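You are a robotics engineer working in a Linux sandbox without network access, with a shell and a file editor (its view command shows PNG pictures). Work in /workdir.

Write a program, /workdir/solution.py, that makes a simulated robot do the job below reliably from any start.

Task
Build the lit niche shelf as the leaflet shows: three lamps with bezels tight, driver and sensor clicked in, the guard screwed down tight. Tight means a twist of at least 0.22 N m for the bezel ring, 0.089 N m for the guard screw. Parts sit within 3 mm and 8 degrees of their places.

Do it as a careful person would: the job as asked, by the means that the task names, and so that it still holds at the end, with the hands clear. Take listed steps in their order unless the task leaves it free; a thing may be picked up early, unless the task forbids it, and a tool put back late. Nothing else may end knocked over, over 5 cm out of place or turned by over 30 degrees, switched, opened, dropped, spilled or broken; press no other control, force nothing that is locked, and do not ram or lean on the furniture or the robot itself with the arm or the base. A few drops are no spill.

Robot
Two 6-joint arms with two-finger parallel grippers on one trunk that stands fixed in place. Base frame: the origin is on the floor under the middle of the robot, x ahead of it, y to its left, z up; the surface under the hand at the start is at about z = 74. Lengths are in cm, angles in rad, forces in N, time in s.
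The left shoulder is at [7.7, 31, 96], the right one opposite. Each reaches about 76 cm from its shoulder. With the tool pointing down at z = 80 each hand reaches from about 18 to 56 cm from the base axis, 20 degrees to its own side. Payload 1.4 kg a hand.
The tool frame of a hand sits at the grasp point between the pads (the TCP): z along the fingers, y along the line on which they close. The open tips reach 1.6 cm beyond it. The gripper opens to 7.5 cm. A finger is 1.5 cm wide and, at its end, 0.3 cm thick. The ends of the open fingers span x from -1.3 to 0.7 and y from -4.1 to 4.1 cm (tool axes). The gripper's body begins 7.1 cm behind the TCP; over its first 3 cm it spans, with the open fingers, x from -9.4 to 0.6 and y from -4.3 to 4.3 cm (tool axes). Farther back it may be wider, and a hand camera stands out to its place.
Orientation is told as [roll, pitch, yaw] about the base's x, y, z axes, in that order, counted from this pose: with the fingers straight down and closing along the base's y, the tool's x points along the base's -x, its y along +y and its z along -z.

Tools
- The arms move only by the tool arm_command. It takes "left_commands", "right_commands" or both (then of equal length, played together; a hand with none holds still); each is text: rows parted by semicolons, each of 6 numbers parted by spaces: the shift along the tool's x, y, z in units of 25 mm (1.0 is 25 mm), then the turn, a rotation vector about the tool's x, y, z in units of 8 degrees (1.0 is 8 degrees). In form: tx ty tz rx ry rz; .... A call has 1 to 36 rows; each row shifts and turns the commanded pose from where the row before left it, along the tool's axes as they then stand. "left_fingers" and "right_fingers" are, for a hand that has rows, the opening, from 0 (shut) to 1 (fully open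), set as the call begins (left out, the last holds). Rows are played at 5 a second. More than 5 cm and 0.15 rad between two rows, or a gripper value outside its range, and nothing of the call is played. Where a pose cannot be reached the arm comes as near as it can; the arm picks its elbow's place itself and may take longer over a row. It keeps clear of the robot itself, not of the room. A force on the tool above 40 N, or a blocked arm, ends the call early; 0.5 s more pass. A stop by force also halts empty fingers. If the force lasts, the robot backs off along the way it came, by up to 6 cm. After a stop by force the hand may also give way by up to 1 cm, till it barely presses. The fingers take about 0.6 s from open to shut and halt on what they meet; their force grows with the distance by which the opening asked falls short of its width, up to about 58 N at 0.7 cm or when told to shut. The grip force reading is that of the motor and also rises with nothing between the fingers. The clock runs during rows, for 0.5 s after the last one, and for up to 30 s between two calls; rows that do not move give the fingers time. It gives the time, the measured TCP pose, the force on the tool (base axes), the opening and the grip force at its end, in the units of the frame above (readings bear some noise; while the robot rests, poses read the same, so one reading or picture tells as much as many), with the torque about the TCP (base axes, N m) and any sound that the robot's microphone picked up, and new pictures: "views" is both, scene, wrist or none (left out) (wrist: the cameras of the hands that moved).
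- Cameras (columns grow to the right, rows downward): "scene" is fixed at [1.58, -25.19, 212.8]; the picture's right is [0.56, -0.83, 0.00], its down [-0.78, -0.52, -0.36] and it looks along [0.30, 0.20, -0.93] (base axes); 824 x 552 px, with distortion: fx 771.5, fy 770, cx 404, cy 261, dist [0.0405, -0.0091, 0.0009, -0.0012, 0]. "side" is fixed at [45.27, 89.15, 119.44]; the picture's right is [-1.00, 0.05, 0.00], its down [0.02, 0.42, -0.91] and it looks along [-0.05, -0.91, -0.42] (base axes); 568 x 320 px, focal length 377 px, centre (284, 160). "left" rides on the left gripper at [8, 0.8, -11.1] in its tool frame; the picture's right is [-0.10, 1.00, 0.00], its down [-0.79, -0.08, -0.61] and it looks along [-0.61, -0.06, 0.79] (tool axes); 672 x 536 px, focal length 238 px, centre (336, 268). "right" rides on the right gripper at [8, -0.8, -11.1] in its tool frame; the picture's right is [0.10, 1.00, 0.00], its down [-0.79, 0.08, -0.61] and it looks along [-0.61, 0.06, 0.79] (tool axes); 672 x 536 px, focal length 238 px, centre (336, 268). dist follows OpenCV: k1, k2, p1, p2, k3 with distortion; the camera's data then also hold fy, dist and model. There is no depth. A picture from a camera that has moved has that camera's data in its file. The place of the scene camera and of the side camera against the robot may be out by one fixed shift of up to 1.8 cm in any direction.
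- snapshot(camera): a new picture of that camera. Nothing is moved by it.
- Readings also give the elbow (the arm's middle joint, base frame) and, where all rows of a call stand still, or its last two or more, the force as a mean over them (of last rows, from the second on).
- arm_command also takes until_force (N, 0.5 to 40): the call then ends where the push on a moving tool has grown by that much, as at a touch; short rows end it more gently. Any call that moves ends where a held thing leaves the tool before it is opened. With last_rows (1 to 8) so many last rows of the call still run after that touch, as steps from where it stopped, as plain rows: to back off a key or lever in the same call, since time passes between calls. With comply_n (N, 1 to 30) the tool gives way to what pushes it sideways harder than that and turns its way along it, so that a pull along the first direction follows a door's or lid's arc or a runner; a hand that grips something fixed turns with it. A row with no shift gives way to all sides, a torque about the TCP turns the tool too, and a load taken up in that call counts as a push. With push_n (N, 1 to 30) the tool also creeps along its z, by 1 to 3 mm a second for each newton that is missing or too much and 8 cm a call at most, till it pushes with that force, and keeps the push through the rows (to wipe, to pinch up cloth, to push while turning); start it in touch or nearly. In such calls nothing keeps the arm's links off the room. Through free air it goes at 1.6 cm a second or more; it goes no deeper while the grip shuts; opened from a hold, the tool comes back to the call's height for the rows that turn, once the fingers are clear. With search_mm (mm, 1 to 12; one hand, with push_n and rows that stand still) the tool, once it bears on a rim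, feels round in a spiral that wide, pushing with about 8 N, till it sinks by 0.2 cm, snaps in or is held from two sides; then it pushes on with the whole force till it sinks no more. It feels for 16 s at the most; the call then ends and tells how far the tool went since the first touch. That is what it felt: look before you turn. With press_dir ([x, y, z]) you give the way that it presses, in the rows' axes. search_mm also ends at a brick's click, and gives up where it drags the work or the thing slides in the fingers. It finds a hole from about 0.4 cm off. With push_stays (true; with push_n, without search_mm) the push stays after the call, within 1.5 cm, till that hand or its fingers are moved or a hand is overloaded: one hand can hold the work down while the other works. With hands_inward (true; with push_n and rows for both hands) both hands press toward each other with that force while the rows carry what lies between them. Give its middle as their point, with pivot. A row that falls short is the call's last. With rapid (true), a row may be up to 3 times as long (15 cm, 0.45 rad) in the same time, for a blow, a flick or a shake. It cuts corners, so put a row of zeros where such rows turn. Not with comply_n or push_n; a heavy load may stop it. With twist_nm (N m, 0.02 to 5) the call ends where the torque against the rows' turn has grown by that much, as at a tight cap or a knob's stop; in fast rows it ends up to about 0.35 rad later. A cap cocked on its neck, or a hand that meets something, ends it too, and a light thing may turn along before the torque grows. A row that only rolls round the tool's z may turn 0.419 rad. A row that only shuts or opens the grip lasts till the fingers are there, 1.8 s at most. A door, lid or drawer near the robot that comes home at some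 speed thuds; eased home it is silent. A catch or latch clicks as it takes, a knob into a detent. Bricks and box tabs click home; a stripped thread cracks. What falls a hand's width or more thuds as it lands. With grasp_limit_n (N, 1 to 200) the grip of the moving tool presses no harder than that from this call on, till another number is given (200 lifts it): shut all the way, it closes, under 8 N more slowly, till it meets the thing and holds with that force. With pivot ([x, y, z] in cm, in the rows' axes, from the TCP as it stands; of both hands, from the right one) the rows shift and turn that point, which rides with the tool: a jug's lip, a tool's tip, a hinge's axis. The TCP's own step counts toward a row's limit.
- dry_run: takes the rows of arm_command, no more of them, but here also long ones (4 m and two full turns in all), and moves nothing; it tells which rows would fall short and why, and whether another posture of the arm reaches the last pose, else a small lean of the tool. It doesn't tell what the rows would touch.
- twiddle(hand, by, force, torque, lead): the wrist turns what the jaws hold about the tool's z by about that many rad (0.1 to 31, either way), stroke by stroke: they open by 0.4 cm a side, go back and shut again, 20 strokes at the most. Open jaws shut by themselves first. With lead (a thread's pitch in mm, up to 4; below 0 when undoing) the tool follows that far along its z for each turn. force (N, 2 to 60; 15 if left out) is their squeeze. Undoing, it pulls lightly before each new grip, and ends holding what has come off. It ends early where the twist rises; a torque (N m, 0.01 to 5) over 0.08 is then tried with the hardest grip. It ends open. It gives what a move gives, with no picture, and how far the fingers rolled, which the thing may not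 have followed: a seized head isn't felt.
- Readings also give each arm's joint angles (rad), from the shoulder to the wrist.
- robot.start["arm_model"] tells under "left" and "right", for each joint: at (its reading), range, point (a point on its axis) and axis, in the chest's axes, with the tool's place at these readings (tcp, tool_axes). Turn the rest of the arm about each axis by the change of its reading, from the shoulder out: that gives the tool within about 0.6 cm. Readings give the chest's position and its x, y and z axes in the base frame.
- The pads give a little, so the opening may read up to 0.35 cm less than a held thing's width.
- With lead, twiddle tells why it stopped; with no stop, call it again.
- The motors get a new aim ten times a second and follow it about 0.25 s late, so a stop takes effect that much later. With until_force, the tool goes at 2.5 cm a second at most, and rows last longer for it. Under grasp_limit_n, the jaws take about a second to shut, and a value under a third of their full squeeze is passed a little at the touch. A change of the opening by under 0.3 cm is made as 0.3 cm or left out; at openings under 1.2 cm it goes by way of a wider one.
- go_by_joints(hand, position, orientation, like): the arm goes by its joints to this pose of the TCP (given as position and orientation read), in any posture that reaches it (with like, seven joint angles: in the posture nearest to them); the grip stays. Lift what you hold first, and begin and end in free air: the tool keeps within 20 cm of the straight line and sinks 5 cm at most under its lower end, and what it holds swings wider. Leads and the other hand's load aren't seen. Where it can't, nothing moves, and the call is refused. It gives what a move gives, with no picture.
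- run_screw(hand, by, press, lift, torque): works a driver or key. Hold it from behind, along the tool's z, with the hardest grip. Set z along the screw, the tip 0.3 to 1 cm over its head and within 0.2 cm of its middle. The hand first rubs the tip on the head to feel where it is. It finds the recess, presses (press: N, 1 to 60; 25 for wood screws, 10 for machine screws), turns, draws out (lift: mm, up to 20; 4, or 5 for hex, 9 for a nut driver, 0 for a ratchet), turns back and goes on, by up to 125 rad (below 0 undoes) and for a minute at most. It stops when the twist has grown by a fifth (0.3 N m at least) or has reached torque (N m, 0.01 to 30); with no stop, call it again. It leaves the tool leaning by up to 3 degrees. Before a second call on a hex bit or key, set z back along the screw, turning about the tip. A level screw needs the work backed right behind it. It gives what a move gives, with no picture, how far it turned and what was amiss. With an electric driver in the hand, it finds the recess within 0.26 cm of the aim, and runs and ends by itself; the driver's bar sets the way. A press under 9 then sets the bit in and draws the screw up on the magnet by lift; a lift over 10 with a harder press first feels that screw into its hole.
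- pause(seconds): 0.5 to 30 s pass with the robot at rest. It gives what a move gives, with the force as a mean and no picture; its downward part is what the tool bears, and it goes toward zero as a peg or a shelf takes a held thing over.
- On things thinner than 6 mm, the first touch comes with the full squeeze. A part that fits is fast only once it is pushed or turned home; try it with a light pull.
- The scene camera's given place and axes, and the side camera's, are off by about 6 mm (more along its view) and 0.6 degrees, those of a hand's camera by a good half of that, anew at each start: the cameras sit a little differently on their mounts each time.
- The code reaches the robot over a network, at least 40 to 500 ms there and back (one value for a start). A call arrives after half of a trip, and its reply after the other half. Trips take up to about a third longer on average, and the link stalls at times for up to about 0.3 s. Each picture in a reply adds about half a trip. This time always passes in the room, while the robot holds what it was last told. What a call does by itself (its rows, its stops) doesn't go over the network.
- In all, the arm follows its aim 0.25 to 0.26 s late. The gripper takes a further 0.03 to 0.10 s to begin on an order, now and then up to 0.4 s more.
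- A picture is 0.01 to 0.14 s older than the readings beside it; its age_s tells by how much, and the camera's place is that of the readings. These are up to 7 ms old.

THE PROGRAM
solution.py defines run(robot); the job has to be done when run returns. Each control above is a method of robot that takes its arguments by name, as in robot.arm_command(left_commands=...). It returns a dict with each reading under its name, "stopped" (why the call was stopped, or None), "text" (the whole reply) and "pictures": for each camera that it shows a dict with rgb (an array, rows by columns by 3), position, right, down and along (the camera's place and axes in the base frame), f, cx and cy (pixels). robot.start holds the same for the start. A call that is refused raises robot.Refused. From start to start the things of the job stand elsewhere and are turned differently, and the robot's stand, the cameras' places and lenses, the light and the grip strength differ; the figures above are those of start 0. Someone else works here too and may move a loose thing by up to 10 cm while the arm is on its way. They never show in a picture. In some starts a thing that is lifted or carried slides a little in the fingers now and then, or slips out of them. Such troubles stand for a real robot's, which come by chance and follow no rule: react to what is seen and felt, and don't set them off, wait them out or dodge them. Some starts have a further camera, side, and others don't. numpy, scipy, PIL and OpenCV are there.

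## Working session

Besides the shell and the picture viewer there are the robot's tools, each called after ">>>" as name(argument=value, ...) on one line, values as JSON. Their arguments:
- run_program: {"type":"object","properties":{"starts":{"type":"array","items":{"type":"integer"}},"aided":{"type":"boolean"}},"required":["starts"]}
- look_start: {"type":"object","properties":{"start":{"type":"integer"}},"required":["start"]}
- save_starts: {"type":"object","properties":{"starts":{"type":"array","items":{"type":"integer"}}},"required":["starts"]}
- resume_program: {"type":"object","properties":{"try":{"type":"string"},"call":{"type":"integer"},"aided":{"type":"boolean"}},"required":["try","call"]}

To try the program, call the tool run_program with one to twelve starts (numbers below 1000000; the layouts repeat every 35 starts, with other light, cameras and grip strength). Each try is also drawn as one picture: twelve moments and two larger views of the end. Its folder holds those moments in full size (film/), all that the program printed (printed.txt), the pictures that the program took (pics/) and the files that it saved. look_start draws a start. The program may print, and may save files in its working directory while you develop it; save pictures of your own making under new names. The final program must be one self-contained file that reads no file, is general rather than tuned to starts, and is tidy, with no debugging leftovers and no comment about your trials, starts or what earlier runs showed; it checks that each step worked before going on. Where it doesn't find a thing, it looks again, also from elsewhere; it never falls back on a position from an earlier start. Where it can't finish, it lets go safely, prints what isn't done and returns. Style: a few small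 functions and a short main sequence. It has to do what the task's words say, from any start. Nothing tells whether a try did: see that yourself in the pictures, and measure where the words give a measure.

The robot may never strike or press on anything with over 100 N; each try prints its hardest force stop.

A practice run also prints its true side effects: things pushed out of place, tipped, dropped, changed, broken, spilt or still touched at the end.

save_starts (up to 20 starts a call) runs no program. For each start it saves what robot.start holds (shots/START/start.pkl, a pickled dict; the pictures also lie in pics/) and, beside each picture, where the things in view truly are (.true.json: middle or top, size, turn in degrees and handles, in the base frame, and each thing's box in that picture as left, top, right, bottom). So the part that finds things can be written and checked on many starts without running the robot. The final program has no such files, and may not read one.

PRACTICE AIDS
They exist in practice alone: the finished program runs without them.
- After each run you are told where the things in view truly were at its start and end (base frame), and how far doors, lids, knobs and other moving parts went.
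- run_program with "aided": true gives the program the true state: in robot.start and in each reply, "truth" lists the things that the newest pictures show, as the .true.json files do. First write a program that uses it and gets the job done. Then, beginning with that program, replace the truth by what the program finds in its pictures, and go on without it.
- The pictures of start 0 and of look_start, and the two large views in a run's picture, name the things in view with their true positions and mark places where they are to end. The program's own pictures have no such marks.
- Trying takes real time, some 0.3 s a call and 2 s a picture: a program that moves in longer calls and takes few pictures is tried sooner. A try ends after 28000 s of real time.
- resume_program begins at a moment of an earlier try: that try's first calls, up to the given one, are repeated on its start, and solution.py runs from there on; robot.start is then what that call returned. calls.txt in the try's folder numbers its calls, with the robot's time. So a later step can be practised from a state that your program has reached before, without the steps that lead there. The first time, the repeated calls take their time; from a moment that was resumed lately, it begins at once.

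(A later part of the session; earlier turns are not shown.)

View /workdir/v/a.png

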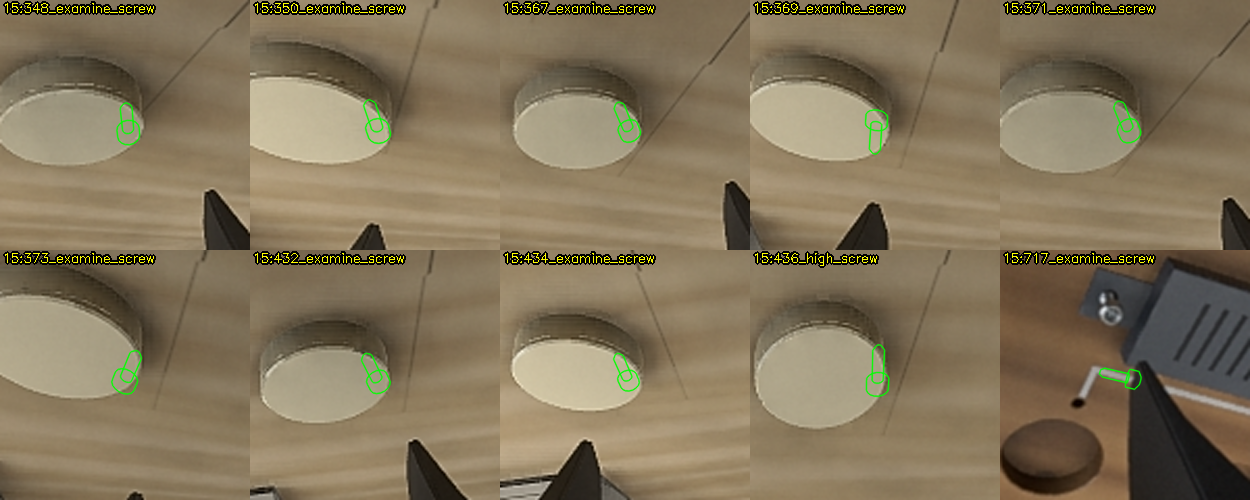

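```bash
cd /workdir && wc -l src/*.py && cat b.sh build.py ed.py && cat debug.py && cat y0.py
```

```text
   188 src/a_geom.py
   180 src/b_vision.py
   212 src/c_models.py
   251 src/d_arm.py
   150 src/e_scene.py
   188 src/f_rig.py
   216 src/g_parts.py
   130 src/h_plan.py
   527 src/i_skills.py
   217 src/j_main.py
  2259 total
#!/bin/bash
cd /workdir && python3 build.py "$1" $2 $3
# build.py MAIN [run_folder call]: development build, optionally replaying a tape up to a call
import glob,sys
src=''.join(open(f).read() for f in sorted(glob.glob('/workdir/src/[a-x]_*.py')))
tail="""

_run = run
def run(robot):
    try: _run(Tape(robot))
    except Exception:
        say(traceback.format_exc()); print('EXC')
"""
if len(sys.argv)>2: tail+=f"REPLAY = ({glob.glob('/workdir/runs/'+sys.argv[2]+'*')[0]!r}, {int(sys.argv[3])})\n"
open('/workdir/solution.py','w').write(src+open('/workdir/debug.py').read()+'\n\n'+open(sys.argv[1]).read()+tail)
compile(open('/workdir/solution.py').read(),'s','exec')
def sub(p,a,b):
    p='/workdir/'+(p if '.' in p else 'src/'+p+'.py');s=open(p).read();assert s.count(a)==1,(p,a,s.count(a));open(p,'w').write(s.replace(a,b))
def cut(p,a,b,new):
    "replace from the start of text a up to (not including) text b; b=None: to the end"
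    p='/workdir/'+(p if '.' in p else 'src/'+p+'.py');s=open(p).read();assert s.count(a)==1,(p,a,s.count(a));i=s.index(a);j=len(s) if b is None else s.index(b,i+1)
    open(p,'w').write(s[:i]+new+s[j:])


# ---- development only
import os, pickle, time, traceback
np.set_printoptions(precision=1, suppress=True, linewidth=200)
_out = open('out.txt', 'w'); _n = [0]; _calls = [0]; QUIET = set(); REPLAY = None; RIG = []; LIMIT = [5500]; SIDE = [False]
def say(*a): print(f'{_calls[0]:4d}', *a, file=_out, flush=True)
def keep(name, obj):
    _n[0] += 1
    pickle.dump(obj, open(f'k{_n[0]:03d}_{name}.pkl', 'wb'))
def trace(what, *a):
    if what == 'send':
        r = a[0].reply
        extra = [l for l in r['text'].split('\n') if not l.startswith(('left_', 'right_', 'chest', 'time_s', 'stops so far')) and 'joints allow' not in l]
        if extra: say('   !', r['time_s'], a[0].side, extra)
    elif what == 'picture':
        name, arm, view, part = a
        d = dict(view.__dict__, image=None, rgb=cv2.imencode('.png', view.rgb, [cv2.IMWRITE_PNG_COMPRESSION, 1])[1], free=cv2.imencode('.png', view.free.astype(np.uint8))[1])
        pickle.dump(dict(view=d, hand=arm.pose, width=arm.width, side=arm.side, kind=part.kind.name, pose=part.pose, truth=arm.reply.get('truth'), shelf=RIG[0].shelf), open(f'p{_calls[0]:04d}_{name}_{part.kind.name.split()[-1]}.pkl', 'wb'))
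    elif what in QUIET: pass
    elif what == 'rig': RIG.append(a[0])
    elif what == 'side':
        arm, T, way, go = a
        if go and SIDE[0]:
            p0 = arm.pose[:3, 3]
            arm.send([arm.aim_at(move(*way * s) @ T) for s in (.25, .5, .75, 1.0)], rest=1)
            say('   side', np.array([(arm.pose[:3, 3] - p0) @ way * 10, (arm.pose[2, 3] - p0[2]) * 10]))
            arm.send([arm.aim_at(move(*way * s) @ T) for s in (.5, 0)], rest=1)
    elif what.startswith('TROUBLE') and not isinstance(a[0], Trouble): say('   TROUBLE Error', traceback.format_exc())
    else: say('  ', what, *a)
class Tape:
    def __init__(self, robot):
        self.robot, self.file, self.old = robot, open('tape.pkl', 'wb'), []
        self.Refused = getattr(robot, 'Refused', Exception)
        if REPLAY:
            f = open(REPLAY[0] + '/tape.pkl', 'rb')
            try:
                while len(self.old) <= REPLAY[1]: self.old.append(pickle.load(f))
            except EOFError: pass
        self.start = self.serve('start', {})
    def serve(self, name, args):
        if self.old:
            was, old_args, reply = self.old.pop(0)
            assert was == name, (was, name, _calls[0])
            pickle.dump((was, old_args, reply), self.file); self.file.flush()
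            for cam, p in reply.get('pictures', {}).items():
                p['rgb'] = cv2.imdecode(p['rgb'], 1)
            return reply
        reply = self.robot.start if name == 'start' else getattr(self.robot, name)(**args)
        light = dict(reply, pictures={c: dict(p, rgb=cv2.imencode('.png', p['rgb'], [cv2.IMWRITE_PNG_COMPRESSION, 1])[1]) for c, p in reply.get('pictures', {}).items()})
        pickle.dump((name, args, light), self.file); self.file.flush()
        return reply
    def __getattr__(self, name):
        def call(**args):
            reply = self.serve(name, args); _calls[0] += 1
            if reply.get('time_s', 0) > LIMIT[0]: raise KeyError('time limit')
            return reply
        return call
def now(rig): return max(arm.reply['time_s'] for arm in rig.arms)
_persist = persist
def persist(rig, step, *a):
    name = step.__name__ if not a else (a[0].name if isinstance(a[0], Kind) else 'fix-' + a[0].kind.name.split()[-1]).split()[-1]
    if a and isinstance(a[0], Kind): name += str([T is a[1] for T in a[0].seats].index(True))
    t = now(rig); say('=====', name, 'at', round(t), time.strftime('%H:%M:%S'), 'cpu', round(time.process_time()))
    try: _persist(rig, step, *a); say('##', name, 'OK', round(now(rig) - t))
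    except MISHAPS as e: say('##', name, 'FAILED', e); raise
```

```bash
cd /workdir && cat src/i_skills.py
```

```text
# ---------------------------------------------------------------- finding, taking and putting down

def side_by_side(arm, T, width):
    """Pictures from left and right of a pose of the tool. As the hand doesn't turn, they tell heights well."""
    for side in (-1, 1):
        arm.travel(arm.within_reach(move(*3.5 * side * T[:3, 1] * [1, 1, 0]) @ T, 0.2), width=width)
        yield arm.look()


def examine_screw(rig, arm, guess, place):
    """A screw near this guess as two pictures show it, with its score."""
    sights, point = [], guess.middle
    for view in side_by_side(arm, place, OPEN):
        sights.append((view.eye, spot_screw(view, np.r_[point[:2], rig.surface(point)], 1.4 if sights else 3.0)))
        score, T = max(sights[-1][1], key=lambda match: match[0])
        trace("picture", "examine", arm, view, Part(SCREW, T))
        point = Part(SCREW, T).middle
        if score < 0.3:
            return score, Part(SCREW, T)
    scores = np.mean([[score for score, _ in matches] for _, matches in sights], 0)
    part = Part(SCREW, None)
    for eye, matches in sights:
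        part.pose = matches[np.argmax(scores)][1]
        settle(rig, part, eye)
    return scores.max(), part


def examine_part(rig, arm, guess, place):
    """A part near this guess as one picture shows it, with its score."""
    arm.travel(place, width=OPEN)
    kind, view, foot = guess.kind, arm.look(), np.r_[guess.middle[:2], rig.surface(guess.middle)]
    fit = search_part(view, kind, kind.resting(move(), foot) if kind is SENSOR else guess.pose)
    score, part = fit.share, Part(kind, fit.pose)
    if kind is SENSOR:
        match, T = spot_sensor(view, foot)
        if match > (0.72 if score < 0.66 else 0.9):
            score, part.pose = match, T
        settle(rig, part, view.eye)
    trace("picture", "examine", arm, view, part)
    return score, part


def examine(rig, guess):
    """Have a close look at a place where a part may be; gives the part, or None."""
    kind, arm = guess.kind, rig.use(rig.nearest(guess.middle))
    place = arm.viewpoint(guess.middle, (0, 0.5, -0.5)[rig.troubles % 3])
    score, part = (examine_screw if kind is SCREW else examine_part)(rig, arm, guess, place)
    trace("examine", kind.name, arm.side, guess.middle, round(score, 2), part.middle - guess.middle, "tilt", np.degrees(tilt_of(part.pose)).round())
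    done = any(other.kind is kind and norm(other.middle - part.middle) < 1.5 for other in rig.on_shelf())
    if kind is not SCREW:
        return part if score > 0.71 and not done else None
    in_cup = norm((carry(rig.trays[1], SENSOR_CUP) - part.middle)[:2]) < 1.3    # the empty cup looks like a screw's head
    return part if score > (0.47 if rig.surface(part.middle) == SHELF_TOP else 0.39) and not done and not in_cup else None


def find(rig, kind):
    """A loose part of a kind, seen from close by. Those that were missed before come last."""
    for closely in (False, True):
        rig.survey(closely)
        guesses = [part for part in rig.strays[:4] + rig.loose if part.kind is kind]
        for guess in sorted(guesses, key=lambda part: rig.missed(part) // 3):
            if part := examine(rig, guess):
                rig.strays = [other for other in rig.strays if other.distance(part.middle) > 5]
                return part
    raise Trouble(f"no loose {kind.name} is in sight")


def follow(rig, arm, part, view, reach):
    """Correct the pose of a part by this picture."""
    trace("picture", "high" if reach > 1 else "hover", arm, view, part)
    part.pose = rig.sight_shelf(arm, view) if part.kind is SHELF else track(view, part, reach)
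    if part.kind.lying:
        settle(rig, part, view.eye)


def approach(rig, arm, part, grasp):
    """Bring the open fingers just over a part, looking at it on the way."""
    kind, part.sightings = part.kind, []
    high = raised(part.pose @ grasp, kind.depth + 4 + 7 * kind.lying * max(-(part.pose @ grasp)[2, 0], 0) / 1.4)
    if kind.lying:
        for view in side_by_side(arm, high, opening(kind)):
            follow(rig, arm, part, view, 1.4)
        arm.travel(raised(part.pose @ grasp, 3))
    else:
        arm.travel(arm.within_reach(high), width=opening(kind))
        follow(rig, arm, part, arm.look(), 1.4)
    arm.rehearse(raised(part.pose @ grasp, kind.depth + 0.7), within=0.1, tries=2)
    if kind is not SHELF and not kind.lying:
        follow(rig, arm, part, arm.look(), 0.6)


def touch_down(arm, part, grasp):
    """Lower the open fingers on what a screw lies on. That height tells where on the line of sight the screw is."""
    sight = part.pose[:3, 3] - np.mean([eye for eye, _ in part.sightings], 0)
    for _ in range(4):
        arm.lower(raised(part.pose @ grasp, -0.65), 1.5)
        rise = carry(arm.pose, hand_points(arm.width))[:, 2].min() - carry(part.pose, SCREW.outline())[:, 2].min()
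        shift = sight * rise / sight[2]
        part.pose = move(*shift) @ part.pose
        trace("touch", 10 * shift, 10 * (arm.pose - part.pose @ grasp)[:3, 3])
        if norm((arm.pose - part.pose @ grasp)[:2, 3]) < 0.22 and rise > -0.35:
            return
        if abs(part.middle[2] - TABLE - 2) > 3:
            break
    raise Trouble("the fingers met something beside the guard screw")


def reach_down(arm, part, grasp):
    """Lower the open fingers round a part that stands free."""
    goal = part.pose @ grasp
    miss = arm.lower(goal, part.kind.depth + 0.7)
    trace("lowered", miss * [10, 10, 10, 57, 57, 57])
    if miss[2] > 0.2:
        arm.send([arm.aim_at(raised(goal, -min(miss[2], 0.5)))], rest=1)
    if (arm.pose - goal)[2, 3] > 0.5:
        raise Trouble(f"the fingers met something beside the {part.kind.name}")


def pick(rig, arm, part, grasp):
    """Take a part; gives whether it sits in the fingers as planned."""
    kind, grazing = part.kind, part.kind is SCREW and part.pose[2, 2] < 0.9
    rig.misses.append(part.pose @ grasp)
    rig.strays = [part] * (kind is not SHELF) + rig.strays
    approach(rig, rig.use(arm), part, grasp)
    (touch_down if grazing else reach_down)(arm, part, grasp)
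    held = move(*carry(inv(arm.pose), (part.pose @ grasp)[:3, 3]) * [1, 0, 1]) @ inv(grasp)
    arm.shut(45 if kind in (SCREW, SHELF) else 30)
    trace("shut", arm.width, arm.squeeze)
    firm = abs(arm.width - kind.width) < 0.2 + 0.02 * kind.width
    if not firm and not (kind is SCREW and arm.width > 0.25):
        raise Trouble(f"the fingers did not get the {kind.name}")
    arm.load, arm.weight, arm.origin = Part(kind, held), kind.weight, arm.pose
    rig.strays = [other for other in rig.strays if other is not part]
    rig.misses.pop()
    on_head = kind is SCREW and not grazing and part.pose[2, 3] < rig.surface(part.middle) + 1.15
    return firm and not on_head


def check_hold(arm):
    if not arm.holds:
        raise Trouble(f"the {arm.load.kind.name} slipped out of the fingers")


def let_go(rig, arm):
    """Open the fingers and go up; gives the part where it should now be."""
    part = Part(arm.load.kind, arm.pose @ arm.load.pose)
    arm.load, arm.weight = None, 0.0
    rig.strays.insert(0, part)
    arm.press(0)
    arm.open(opening(part.kind))
    arm.straight(arm.within_reach(raised(arm.pose, part.kind.depth + 2.5)), step=1.0)
    return part


def put(rig, arm, T=None):
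    """Put the load down in this pose, or else at a free place nearby, if need be tilted as it is held or where it lay."""
    kind = arm.load.kind
    if T is None:
        ground, held = Ground(rig), arm.pose @ arm.load.pose
        points = ground.free_places(kind, held[:3, 3])
        proper = [T for point in points for T in rests(kind, point)]
        anyhow = [kind.resting(turn(a * Z) @ move(*-held[:3, 3]) @ held, point) for point in points for a in span(PI, PI / 6)]
        cost = costs(arm, ground, np.reshape(proper + anyhow, (-1, 4, 4)) @ inv(arm.load.pose), opening(kind))
        cost[len(proper):] += 10
        T = (proper + anyhow + [raised(arm.origin @ arm.load.pose, 0.3)])[np.argmin(np.r_[cost, 25])]
    arm.straight(arm.within_reach(raised(arm.pose, 2)), step=1.0)
    arm.travel(raised(T @ inv(arm.load.pose), 3))
    check_hold(arm)
    arm.lower(raised(T @ inv(arm.load.pose), -0.4), 1.0)
    let_go(rig, arm)


def shove(rig, ground, height, ways):
    """Push something of this height with the shut fingertips; gives how far they went.

    Each of the `ways` to choose from has a cost, the point on the ground where the fingers meet the thing, and a shift.
    """
    turns = np.array([hand_at(0 * Z, yaw, tilt) @ turn(roll * Z) for yaw in np.arange(24) * PI / 12
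                      for tilt in (0, 0.3, 0.6, 0.8, 0.95, 1.07) for roll in np.arange(-3, 4) * PI / 6])
    tips, options = carry_all(turns, fingertips()), []
    lowest = tips[..., 2].min(1)
    for cost, point, shift in ways:
        way, starts = shift / norm(shift), turns.copy()
        weights = np.exp(tips @ way / 0.1) * (tips[..., 2] < lowest[:, None] + 0.8 * height)
        leading = (tips * weights[..., None]).sum(1) / weights.sum(1)[:, None]
        starts[:, :3, 3] = point - 0.8 * way - np.c_[leading[:, :2], lowest]
        for arm in rig.arms:
            total = cost + sum(costs(arm, ground, T, 0, 0.6) for T in (starts, move(*shift + 0.5 * Z) @ starts)) / 3
            options.append((total.min(), arm, starts[np.argmin(total)], shift + 0.8 * way))
    total, arm, start, shift = min(options, key=lambda option: option[0], default=(np.inf,) * 4)
    if np.isinf(total):
        raise Unreachable("no hand reaches far enough")
    trace("shove", arm.side, start[:3, 3], shift, total.round(1), "tilt", np.degrees(PI - tilt_of(start)).round(), "lean", np.degrees(np.arcsin(start[2, 1])).round())
    rig.use(arm).travel(arm.within_reach(raised(start, height + 2), 0.05), width=0, grasp_limit_n=12)
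    arm.rehearse(raised(start, height + 0.5), within=0.2, tries=1)
    trace("shove down", 10 * arm.lower(raised(start, -0.6), height + 1.1)[:3])
    way, short, beyond = shift / norm(shift), 0, 0
    for _ in range(4):      # the soft arm falls short by more, the heavier the thing is
        beyond = min(beyond + short, 4.5)
        arm.straight(move(*shift + beyond * way) @ raised(start, -0.6 - 0.12 * beyond), step=0.5, rest=1)
        short = norm(shift) - (arm.pose - start)[:3, 3] @ way
        trace("shove end", round(beyond, 1), 10 * (arm.pose - move(*shift) @ start)[:3, 3], arm.reply[arm.side + "_contact_force"])
        if short < 0.8:
            break
    arm.straight(arm.within_reach(raised(arm.pose, 3), 0.05))
    return shift - (short + 0.8) * way


def rake(rig, part, topple=False):
    """Push a part that the hands can't take well toward a better place, or push it high up so that it falls over."""
    kind, ground, ways = part.kind, Ground(rig, part), []
    outline = carry(part.pose, kind.outline())
    foot = np.r_[part.middle[:2], rig.surface(part.middle)]

    def badness(shift):
        remote = abs(norm(abs((foot + shift)[:2]) - [6, 30]) - 38)
        return max(remote, 12) + 2 * max(0, kind.radius + 2.5 - sample(ground.room, cells(foot + shift)))

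    for way in arc(0 * Z, 1, Z, 24)[:, :3]:
        behind = foot + way * ((outline - foot) @ way).min()
        for length in [2.5] if topple else [2, 4, 6]:
            swept = outline + np.arange(0.5, length + 0.6, 0.5)[:, None, None] * way
            uphill = (ground.under(swept).max(1) > max(foot[2] + 0.4, ground.under(outline).max())).any()
            gain = badness(0 * way) - badness(length * way)
            if (gain > 0.7 or topple) and not uphill and carry(inv(rig.edge), swept)[..., 0].min() > 2:
                ways.append((length - 3 * gain, behind + 1.5 * topple * Z, length * way))
    rig.misses.append(part.pose)
    top = outline[:, 2].max() - foot[2] - topple
    try:
        shift = shove(rig, ground, top, ways)
    except Unreachable:  # with no finger behind it, it may yet come along with a finger on its top
        shift = shove(rig, ground, 0.2, [(cost, foot + top * Z + 0.8 * shift / norm(shift), shift) for cost, _, shift in ways])
    rig.strays[:0] = [Part(kind, move(*share * shift) @ part.pose) for share in (0.8, 0.2)]


def open_corner(rig, part):
    """If a screw lies in the corner between the table and a tray, push that tray aside; gives whether it did."""
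    if part.kind is not SCREW or any(part.distance(point) < 3.5 for point in rig.corners):
        return False
    for n, tray in enumerate(rig.trays):
        at = carry(inv(tray), part.middle)
        if at[2] < 0.1 and gap(tray, TRAY, part.middle) < 1.5:
            axis = np.argmax(abs(at[:2]) - TRAY)
            out, along = np.sign(at[axis]) * np.eye(3)[axis], np.eye(3)[1 - axis]
            ways = [(abs(x) / 5, carry(tray, (TRAY[axis] + 0.4) * out + x * along - 0.8 * Z), -2.6 * tray[:3, :3] @ out)
                    for x in span(10, 1) if 3 < abs(x - at[1 - axis]) < 7]
            rig.corners.append(part.middle)
            with suppress(Unreachable):
                rig.trays[n] = move(*0.8 * shove(rig, Ground(rig, part), 0.9, ways)) @ tray
                rig.strays.insert(0, part)
                return True
    return False


# ---------------------------------------------------------------- fitting

def sight(rig, arm, seat):
    """Look at the load and the shelf; gives the pose of the tool at which the load would be in its seat."""
    view = arm.look()
    check_hold(arm)
    trace("picture", "sight", arm, view, Part(arm.load.kind, arm.pose @ arm.load.pose))
    arm.load.pose = track_load(view, arm.pose, arm.load)
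    return rig.sight_shelf(arm, view) @ seat @ inv(arm.load.pose)


def off_seat(arm, goal):
    """How far the load is over its seat and beside it, and how far it leans."""
    here, there = arm.pose @ arm.load.pose, goal @ arm.load.pose
    trace("off seat", (here - there)[:3, 3] * 10, step_of(inv(there) @ here)[3:] * 57)
    return (here - there)[2, 3], norm((here - there)[:2, 3]), norm(step_of(inv(there) @ here)[3:5])


def wiggle(arm, goal, radius, twist):
    """Slide the load round in a spiral while it bears on the rim."""
    part, t = goal @ arm.load.pose, np.arange(1, 25) / 24
    path = [move(*radius * min(k + 0.3, 1) * np.array([np.cos(6 * PI * k), np.sin(6 * PI * k), 0]))
            @ part @ turn(twist * np.sin(10 * PI * k) * Z) @ inv(arm.load.pose) for k in t]
    arm.send([arm.aim_at(T) for T in path + [goal]], rest=1)


def bring(rig, arm, seat):
    """Carry the load over a seat; gives the seat, turned as is best for the hand and as high as the load stays at first."""
    kind = arm.load.kind
    seats = likes(kind, raised(seat, kind.short))
    seat = seats[np.argmin(fitting_costs(rig, arm, Ground(rig), rig.shelf @ seats @ inv(arm.load.pose), kind))]
    arm.straight(arm.within_reach(raised(arm.pose, 2)), step=1.0)
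    arm.travel(raised(rig.shelf @ seat @ inv(arm.load.pose), kind.entry - kind.short + 1.5))
    return seat


NUDGES = 0.13 * np.array([[0, 0], [0, 0], [1, 0], [-1, 0], [0, 1], [0, -1]])


def insert(rig, arm, seat):
    """Bring the load down into its seat."""
    kind, goal = arm.load.kind, sight(rig, arm, seat)
    rim, planned = kind.entry - kind.short, arm.pose
    for k, nudge in enumerate(NUDGES):
        if norm(step_of(inv(planned) @ goal)[3:5]) > 0.33:
            raise Trouble(f"the {kind.name} has tipped in the fingers")
        arm.rehearse(raised(goal, rim + 0.5))
        goal = sight(rig, arm, seat)
        aim = move(*goal[:3, :2] @ nudge) @ raised(goal, -0.25)
        arm.lower(aim, rim + 0.55)
        if off_seat(arm, goal)[0] > 0.2:
            wiggle(arm, aim, 0.3, 0.03 * bool(kind.ways))
        goal = sight(rig, arm, seat)
        height, aside, lean = off_seat(arm, goal)
        if (height < 0.3 and lean < 0.07) or (k > 0 and height < rim - 0.5 and aside < 0.2):
            return
    raise Trouble(f"the {kind.name} does not go in")


def insert_screw(rig, arm, seat):
    """Tap the screw on the guard's tab, then where the hole should be, till it sinks deeper than on the tab."""
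    goal, on_tab = sight(rig, arm, seat), []
    ways = np.c_[np.cross(goal[:3, 1], Z), goal[:3, 1]] * [[1], [1], [0]]
    for nudge in np.array([[0, 0.45], *NUDGES, [0, -0.45], [0, 0], [0.26, 0], [-0.26, 0]]):
        arm.rehearse(raised(move(*ways @ nudge) @ goal, 0.9), tries=2)
        goal = sight(rig, arm, seat)
        arm.lower(raised(move(*ways @ nudge) @ goal, -0.5), 1.4)
        height = off_seat(arm, sight(rig, arm, seat))[0]
        trace("side", arm, raised(move(*ways @ nudge) @ goal, -0.5), ways[:, 1], len(on_tab) == 0 or height < min(max(on_tab) - 0.13, 0.5))
        if abs(nudge[1]) > 0.4:
            on_tab.append(height)
        elif height < min(max(on_tab) - 0.13, 0.5):
            return
    raise Trouble("the guard screw does not go in")


def check_seat(rig, arm, kind, seat, over=0.0):
    """See that a part sits in its seat, or this far over it."""
    view = arm.look()
    want = rig.sight_shelf(arm, view, Part(kind, rig.shelf @ raised(seat, over))) @ raised(seat, over)
    view.pose = arm.pose @ arm.mount
    trace("picture", "check", arm, view, Part(kind, want))
    T = track(view, Part(kind, want), 0.6)
    shift, turned = on_level(view, T[:3, 3], want[2, 3]) - want[:3, 3], step_of(inv(want) @ T)[3:]
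    trace("check", kind.name, shift * 10, (T - want)[2, 3] * 10, turned * 57)
    if norm(shift) > (0.2 if kind in (SCREW, MODULE) else 0.3) or norm(turned) > (0.3 if kind is SENSOR else 0.12):
        raise Trouble(f"the {kind.name} does not sit right")


def click_in(rig, part):
    """Press a part home with the shut fingers."""
    kind, seat, offset = part.kind, part.pose, 3.0 * X * (part.kind is DRIVER)
    point = carry(rig.shelf @ raised(seat, kind.short), offset)
    arm = rig.use(rig.nearest(point))
    way = point[:2] - arm.shoulder
    hand = hand_at(1.55 * Z, np.arctan2(way[1], way[0]))
    arm.travel(raised(move(*point) @ hand, 2.5), width=0, grasp_limit_n=12)
    goal = move(*carry(rig.sight_shelf(arm, arm.look()) @ raised(seat, kind.short), offset)) @ hand
    arm.rehearse(raised(goal, 0.6))
    arm.lower(raised(goal, -0.3), 0.4)
    arm.clicked = False
    for force in (8, 15, 21, 26, 30, 34, 38, 41, 44, 47, 50):
        arm.press(force, goal)
        trace("press", force, (arm.pose - goal)[:3, 3] * 10, arm.reply[arm.side + "_contact_force"], arm.clicked)
        if arm.clicked:
            break
    arm.press(0, goal)
    arm.straight(raised(goal, 3), width=OPEN)
    if not arm.clicked:
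        raise Trouble(f"the {kind.name} does not click in")
    check_seat(rig, arm, kind, seat)


def longest_stroke(rig, point, yaws):
    """The arm that can turn the farthest over a point without a break, and the yaws of that turn."""
    poses = np.array([hand_at(point, yaw) for yaw in yaws])
    for spare in (0.11, 0.05):
        runs = []
        for arm in sorted(rig.arms, key=lambda arm: norm(point[:2] - arm.shoulder)):
            good = np.flatnonzero((arm.margins(poses) - [0, 0, spare, spare - 0.05, 0, 0.1, 0]).min(-1) > 0.04)
            runs += [(arm, yaws[run[:27]]) for run in np.split(good, np.flatnonzero(np.diff(good) > 1) + 1)]
        arm, run = max(runs, key=lambda run: len(run[1]))
        if len(run) > 8:
            return arm, run
    raise Trouble("no hand can turn there")


class Wrench:
    """A hand that turns a ring or a screw clockwise, stroke by stroke. Its fingertips go to `tips` in the shelf's frame."""

    def __init__(self, rig, part, tips, yaws, width):
        self.rig, self.part, self.tool, self.width = rig, part, tips + 1.55 * Z, width
        self.arm, self.yaws = longest_stroke(rig, carry(rig.shelf, self.tool), yaws)
        self.strokes, self.twists, self.shelf = 0, [], rig.shelf
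        rig.use(self.arm).travel(hand_at(carry(rig.shelf, self.tool + 3 * Z), np.median(self.yaws)), width=width)
        self.centre()
        self.engage()

    def centre(self):
        """Look where the shelf is now, as it may slide."""
        covered = Part(self.part.kind, self.rig.shelf @ raised(self.part.pose, self.part.kind.short))
        view = self.arm.look()
        self.point = carry(self.rig.sight_shelf(self.arm, view, covered), self.tool)
        trace("picture", "centre", self.arm, view, covered)
        trace("centre", self.arm.side, len(self.yaws), self.point * 10, np.degrees(yaw_of(self.rig.shelf)).round(1))
        if self.part.kind is SCREW and abs(yaw_of(inv(self.shelf) @ self.rig.shelf)) > 0.15:
            raise Trouble("the shelf has turned")

    def engage(self):
        """Come down round the part."""
        start = hand_at(self.point, self.yaws[0])
        self.arm.travel(raised(start, 3), width=self.width)
        for _ in range(3):
            self.arm.rehearse(raised(start, 2.1), within=0.1, tries=2)
            if self.arm.lower(start, 2.1)[2] < 0.55:
                return
        raise Trouble(f"the fingers do not come down round the {self.part.kind.name}")

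    def aims(self, yaws, push=0.0):
        return np.array([self.arm.aim_at(hand_at(self.point, yaw), push) for yaw in yaws])

    def leave(self):
        self.arm.straight(raised(self.arm.pose, 4), step=1.0)

    def come_back(self, done):
        """Roll back with open fingers. The wrist's lean, which would stick where the grip left it, runs in from one side."""
        arm = self.arm
        for _ in range(3):
            aims = self.aims(np.r_[self.yaws[done:0:-1], self.yaws[0] - [0.06, 0.02, 0, 0]])
            aims[:, 4] -= np.linspace(0.035, 0, len(aims))
            arm.send(aims)
            miss, done = arm.pose[:2, 3] - self.point[:2], 3
            arm.bias[:2] = np.clip(arm.bias[:2] - 0.5 * miss, -0.4, 0.4)
            trace("    back", miss * 10)
            if norm(miss) < 0.25:
                return
        raise Stopped("the fingers do not come back round the part")

    def hop_back(self, done):
        """The same by way of the air, where there is no room to roll the open fingers."""
        arm, hands = self.arm, [hand_at(self.point, yaw) for yaw in self.yaws[done::-1]]
        arm.send([arm.aim_at(T) for T in [raised(hands[0], z) for z in (1, 2, 2.6)] + [raised(T, 2.6) for T in hands]])
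        miss = arm.lower(hands[-1], 2.1)
        trace("    hop", miss[:3] * 10)
        if miss[2] > 0.55 or norm(miss[:2]) > 0.3:
            raise Stopped("the fingers do not come back round the part")
        arm.bias[:2] = np.clip(arm.bias[:2] - 0.5 * miss[:2], -0.4, 0.4)

    @property
    def tight(self):
        """Whether the twist, which bends the wrist, has twice been well over that of the free thread."""
        return self.part.kind is BEZEL and len(self.twists) > 1 and min(self.twists[-2:]) > min(np.median(self.twists), 0.15) + 0.28

    def turn(self, push, freely):
        """Turn with shut fingers; after `freely` rad in small steps, till the part is tight."""
        arm, fast = self.arm, self.yaws[self.yaws[0] - self.yaws <= max(freely, 0)]
        for yaws in [fast, *np.arange(fast[-1] - 0.065, self.yaws[-1] - 0.01, -0.065)[:, None]]:
            arm.send(self.aims(yaws, push))
            self.twists.append(STIFFNESS[5] * (arm.q - arm.aim)[5] * arm.sign)
            if self.tight:
                break
        trace("     end", round(self.yaws[0] - yaws[-1], 1), arm.width, arm.squeeze, (arm.pose[:3, 3] - self.point) * 10, "twists", np.round(100 * np.array(self.twists[-14 if len(fast) < len(self.yaws) else -1:])).astype(int))

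    def stroke(self, grip, push, freely=np.inf):
        """Grip, turn, let go and come back."""
        arm, kind = self.arm, self.part.kind
        arm.shut(grip)
        trace("stroke", round(self.part.turned, 1), arm.width, arm.squeeze, (arm.pose[:3, 3] - self.point) * 10)
        if abs(arm.width - kind.width) > 0.25:
            raise Trouble(f"the fingers did not get the {kind.name}")
        with suppress(Stopped):
            self.turn(push, freely)
        yaw, smooth = yaw_of(arm.pose @ DOWN), not arm.reply["stopped"] and norm(arm.pose[:2, 3] - self.point[:2]) < 0.6
        done = int(np.argmin(abs(wrap(self.yaws - yaw))))
        self.part.turned, self.strokes = self.part.turned + self.yaws[0] - self.yaws[done], self.strokes + 1
        if self.strokes > 60:
            raise Trouble(f"the {kind.name} does not turn")
        with suppress(Stopped):
            arm.send(self.aims([yaw, yaw]), width=self.width)
            if self.tight:
                return
            if smooth and self.strokes % 2 == 0:
                self.centre()
            if smooth:
                return self.hop_back(done) if kind is SCREW else self.come_back(done)
        self.leave()
        self.centre()
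        self.engage()


def tighten_bezel(rig, part):
    """Turn the ring on till it is tight. Its thread has a little over two and a half turns at the least."""
    wrench = Wrench(rig, part, carry(part.pose, -1.2 * Z), np.arange(3.4, -3.4, -0.13), 7.4)
    while not wrench.tight:
        if part.turned > 27:
            raise Trouble("the bezel ring does not get tight")
        felt = wrench.twists and wrench.twists[-1] > 0.4
        wrench.stroke(26, 8, 0 if felt else 15.5 - part.turned)
    wrench.leave()
    check_seat(rig, wrench.arm, BEZEL, part.pose)


def standing_out(wrench):
    """How far a screw's head stands over its seat, as the shut fingers feel it against the guard's top."""
    arm, rig, head = wrench.arm, wrench.rig, wrench.part.pose[:3, 3]
    top = np.r_[POCKET[:2] + 0.65 * (head - POCKET)[:2], GUARD.seats[0][2, 3]]
    yaw = np.median(wrench.yaws)
    wrench.leave()
    arm.travel(hand_at(carry(rig.shelf, head + 4 * Z), yaw), width=0, grasp_limit_n=12)
    shelf = rig.sight_shelf(arm, arm.look())
    high, level = (arm.feel(hand_at(carry(shelf, point + 1.55 * Z), yaw), over) for point, over in ((head, 1.0), (top, 0.3)))
    trace("standing", 10 * high, 10 * level)
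    arm.straight(raised(arm.pose, 2))
    wrench.engage()
    return high - level


def tighten_screw(rig, part):
    """Turn the screw down with the fingertips, and on till they slip on its head."""
    out = np.sign(part.pose[0, 3] - POCKET[0])
    facing = wrap(yaw_of(rig.shelf) + PI * (out < 0))
    wrench = Wrench(rig, part, carry(part.pose, [0.1 * out, 0, -0.5]), facing - span(1.7, 0.13), 1.35)
    goal, standing = 36, 1.0
    for _ in range(4):
        while part.turned < goal:
            wrench.stroke(45, 2)
        if abs(standing) < 0.25:
            return wrench.leave()
        standing = standing_out(wrench)
        goal = part.turned + 36 * max(standing, 0) + 9
    raise Trouble("the guard screw does not go down")
```

```bash
cd /workdir && cat src/j_main.py
```

```text
# ---------------------------------------------------------------- the job

TRIES = 12


def clear_hand(rig, arm):
    """Bring a hand into free air, and put down what it still holds."""
    if arm.load and not arm.holds:
        lost = Part(arm.load.kind, arm.pose @ arm.load.pose)
        rig.strays.insert(0, Part(lost.kind, lost.kind.resting(turn(yaw_of(lost.pose) * Z), np.r_[lost.middle[:2], rig.surface(lost.middle)])))
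        arm.load, arm.weight = None, 0.0
    if arm.load and arm.load.kind is SHELF:
        arm.straight(raised(arm.pose, SHELF_TOP - 0.5 - (arm.pose @ arm.load.pose)[2, 3]), step=0.5, rest=2)
        let_go(rig, arm)
    if not arm.load:
        arm.open(min(arm.width + 1.5, OPEN))
    with suppress(Stopped):
        arm.straight(arm.within_reach(raised(arm.pose, 4)), step=1.0)
    arm.jump(arm.aloft(arm.pose))
    if arm.load:
        put(rig, arm)


def recover(rig):
    """After trouble: have both hands empty and parked, and see whether the shelf has moved."""
    for _ in range(3):
        try:
            for arm in rig.arms:
                if not arm.parked:
                    clear_hand(rig, arm)
            return rig.refind_shelf()
        except MISHAPS as trouble:
            trace("TROUBLE in recovery", trouble)
    if any(arm.holds for arm in rig.arms):
        raise Trouble("a part could not be put down")


def shelf_goal(rig):
    """Where both arms reach all of the shelf: near the table's edge, between the trays."""
    middle = (rig.trays[0][1, 3] + rig.trays[1][1, 3]) / 2
    edge = carry(rig.edge, middle * Y)[0]
    yaw = -PI / 2 if edge < 26 and abs(wrap(yaw_of(rig.shelf) + PI / 2)) < 0.8 else PI / 2
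    return move(max(min(edge + 9, 38), edge + 7.3, 32), middle, SHELF_TOP) @ turn(yaw * Z)


def make_room(rig, goal):
    """Set aside the parts that lie where the shelf is to go."""
    room, shelf = Part(SHELF, goal), Part(SHELF, rig.shelf)

    def in_the_way(part):
        return part and room.distance(part.middle) < max(part.kind.radius + 0.8, 3.2) and shelf.distance(part.middle) > 0

    for _ in range(10):
        rig.survey()
        guesses = rig.likely() + [part for part in rig.loose if part.kind is SCREW][2:]
        part = next(filter(in_the_way, (examine(rig, guess) for guess in filter(in_the_way, guesses))), None)
        if part is None:
            return
        rig.bare &= room.distance(GRID) > 3
        fetch(rig, part, None)
    raise Trouble("there is no room for the shelf")


def move_shelf(rig):
    goal, shelf = shelf_goal(rig), Part(SHELF, rig.shelf)
    trace("goal", goal[:3, 3], yaw_of(goal), "from", shelf.pose[:3, 3], yaw_of(shelf.pose))
    make_room(rig, goal)
    arm, grasp, _, _ = plan(rig, shelf, goal)
    pick(rig, arm, shelf, grasp)
    path = np.array([between(shelf.pose, goal, t) for t in np.linspace(0, 1, 25)])
    underside = shifted(move(), span(15, 1), span(8.5, 0.85))[:, :3, 3]
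    lift = Ground(rig, shelf).under(carry_all(path, underside)).max() - TABLE + 1.2
    arm.send([arm.aim_at(raised(path[0], z) @ inv(arm.load.pose)) for z in np.linspace(0, lift, 6)], rest=1)
    trace("lifted", lift, arm.width, arm.reply[arm.side + "_contact_force"], (arm.pose @ arm.load.pose - path[0])[:3, 3])
    check_hold(arm)
    arm.send([arm.aim_at(raised(T, lift) @ inv(arm.load.pose)) for T in path])
    check_hold(arm)
    trace("set down", arm.lower(raised(goal, -0.5) @ inv(arm.load.pose), lift))
    rig.put_shelf(let_go(rig, arm).pose, 1.0, 0.05)
    rig.study_shelf()


def sits(rig, kind, seat, over):
    """Whether a part sits in its seat, or this far over it. A screw is looked at from straight above."""
    point = carry(rig.shelf, seat[:3, 3] + over * Z)
    arm = rig.nearest(point)
    place = arm.viewpoint(point)
    if kind is SCREW:
        places = np.array([hand_at(point + 4.5 * Z, yaw, -0.57) for yaw in span(PI, PI / 12)])
        cost = np.array([costs(each, Ground(rig), places, OPEN) for each in rig.arms])
        arm, place = rig.arms[np.argmin(cost.min(1))], places[np.argmin(cost.min(0))]
    rig.use(arm).travel(place, width=OPEN)
    rig.sight_shelf(arm, arm.look(), Part(kind, rig.shelf @ seat))
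    with suppress(Trouble):
        check_seat(rig, arm, kind, seat, over)
        return True
    return False


def already_in(rig, part, seat):
    """The seat, turned as the part is, if the part that was just examined sits in it; else None."""
    kind = part.kind
    seat = min(likes(kind, seat), key=lambda T: norm(step_of(inv(rig.shelf @ T) @ part.pose)[3:]))
    away = norm((rig.shelf @ raised(seat, kind.short) - part.pose)[:3, 3] * [1, 1, kind is not SCREW])
    return seat if away < (1.2 if kind is SCREW else 0.7) and sits(rig, kind, seat, kind.short) else None


def fetch(rig, part, seat):
    """Gives the arm that holds the part ready for its seat, or None if the part could only be brought to a better place."""
    if open_corner(rig, part):
        return None
    if part.kind is SCREW and not part.lies and rig.surface(part.middle) < SHELF_TOP and rig.missed(part) % 3 < 2:
        if gap(rig.trays[1] @ move(*SCREW_BLOCK), (1.5, 3.2), part.middle) > 0:
            with suppress(Unreachable):
                return rake(rig, part, topple=True)     # from above, one can't tell which of its ends is up
    try:
        arm, grasp, stage, risk = plan(rig, part, seat)
    except Unreachable:
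        return rake(rig, part)
    if risk > 6 and norm(part.middle[:2] - arm.shoulder) > 60:
        with suppress(Unreachable):
            return rake(rig, part)
    return arm if pick(rig, arm, part, grasp) and stage is None else put(rig, arm, stage)


def install(rig, arm, seat):
    """Put the load into a seat; gives the seat, turned as the part is."""
    kind, seat = arm.load.kind, bring(rig, arm, seat)
    (insert_screw if kind is SCREW else insert)(rig, arm, seat)
    let_go(rig, arm)
    check_seat(rig, arm, kind, raised(seat, -kind.short), kind.short)
    rig.strays.pop(0)
    return raised(seat, -kind.short)


def still_seated(rig, part):
    """Look whether a part that isn't fast has stayed in its seat. If not, it counts as loose again."""
    if sits(rig, part.kind, part.pose, part.kind.short):
        return True
    rig.fitted.remove(part)
    rig.strays.insert(0, Part(part.kind, rig.shelf @ part.pose))
    return False


def seat_part(rig, kind, seat):
    """Find a part and bring it to its seat, if need be by way of the table."""
    beneath = [part for part in rig.fitted if part.distance(seat[:3, 3]) < 2 and not part.fast and rig.wanted(SCREW) == 2][-1:]
    for _ in range(14):
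        part = find(rig, kind)
        if rig.troubles and beneath and part.distance(carry(rig.shelf, seat[:3, 3])) > 5:
            if not still_seated(rig, beneath.pop()):
                return
        pose = already_in(rig, part, seat)
        if pose is None and (arm := fetch(rig, part, rig.shelf @ seat)):
            pose = install(rig, arm, seat)
        if pose is not None:
            return rig.fitted.append(Part(kind, pose))
    raise Trouble(f"the {kind.name} can't be taken the right way up")


def fasten(rig, part):
    """Screw or click a seated part home."""
    if rig.troubles and part.turned < 5 and not still_seated(rig, part):
        return
    {BEZEL: tighten_bezel, SCREW: tighten_screw}.get(part.kind, click_in)(rig, part)
    part.fast = True


def steps_left(rig):
    """What remains to be done, in the leaflet's order, each with its name. Both screws go in before they are tightened."""
    steps, last = [], []
    for kind in PARTS:
        for seat in kind.seats:
            part = rig.seated(kind, seat)
            if part is None:
                steps.append((f"seating a {kind.name}", seat_part, kind, seat))
            if kind.short and not (part and part.fast):
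                (last if kind is SCREW else steps).append((f"fastening a {kind.name}", fasten, part))
    return steps + last


def persist(rig, step, *arguments):
    """Do a step, trying again after trouble."""
    for rig.troubles in range(TRIES):
        try:
            return step(rig, *arguments)
        except MISHAPS as trouble:
            trace("TROUBLE", trouble)
            last = trouble
            recover(rig)
    raise Trouble(last)


def build(rig):
    persist(rig, Rig.calibrate)
    persist(rig, move_shelf)
    for _ in range(2 * len(steps_left(rig))):
        for _, step, *arguments in steps_left(rig)[:1]:
            persist(rig, step, *arguments)


def run(robot):
    rig = Rig(robot)
    trace("rig", rig)
    try:
        build(rig)
    except MISHAPS as trouble:
        print("Stopped:", trouble)
    for arm in rig.arms:
        with suppress(*MISHAPS):
            if arm.load:
                clear_hand(rig, arm)
            arm.park()
    if steps_left(rig):
        print("Not done:", ", ".join(name for name, *_ in steps_left(rig)))
```

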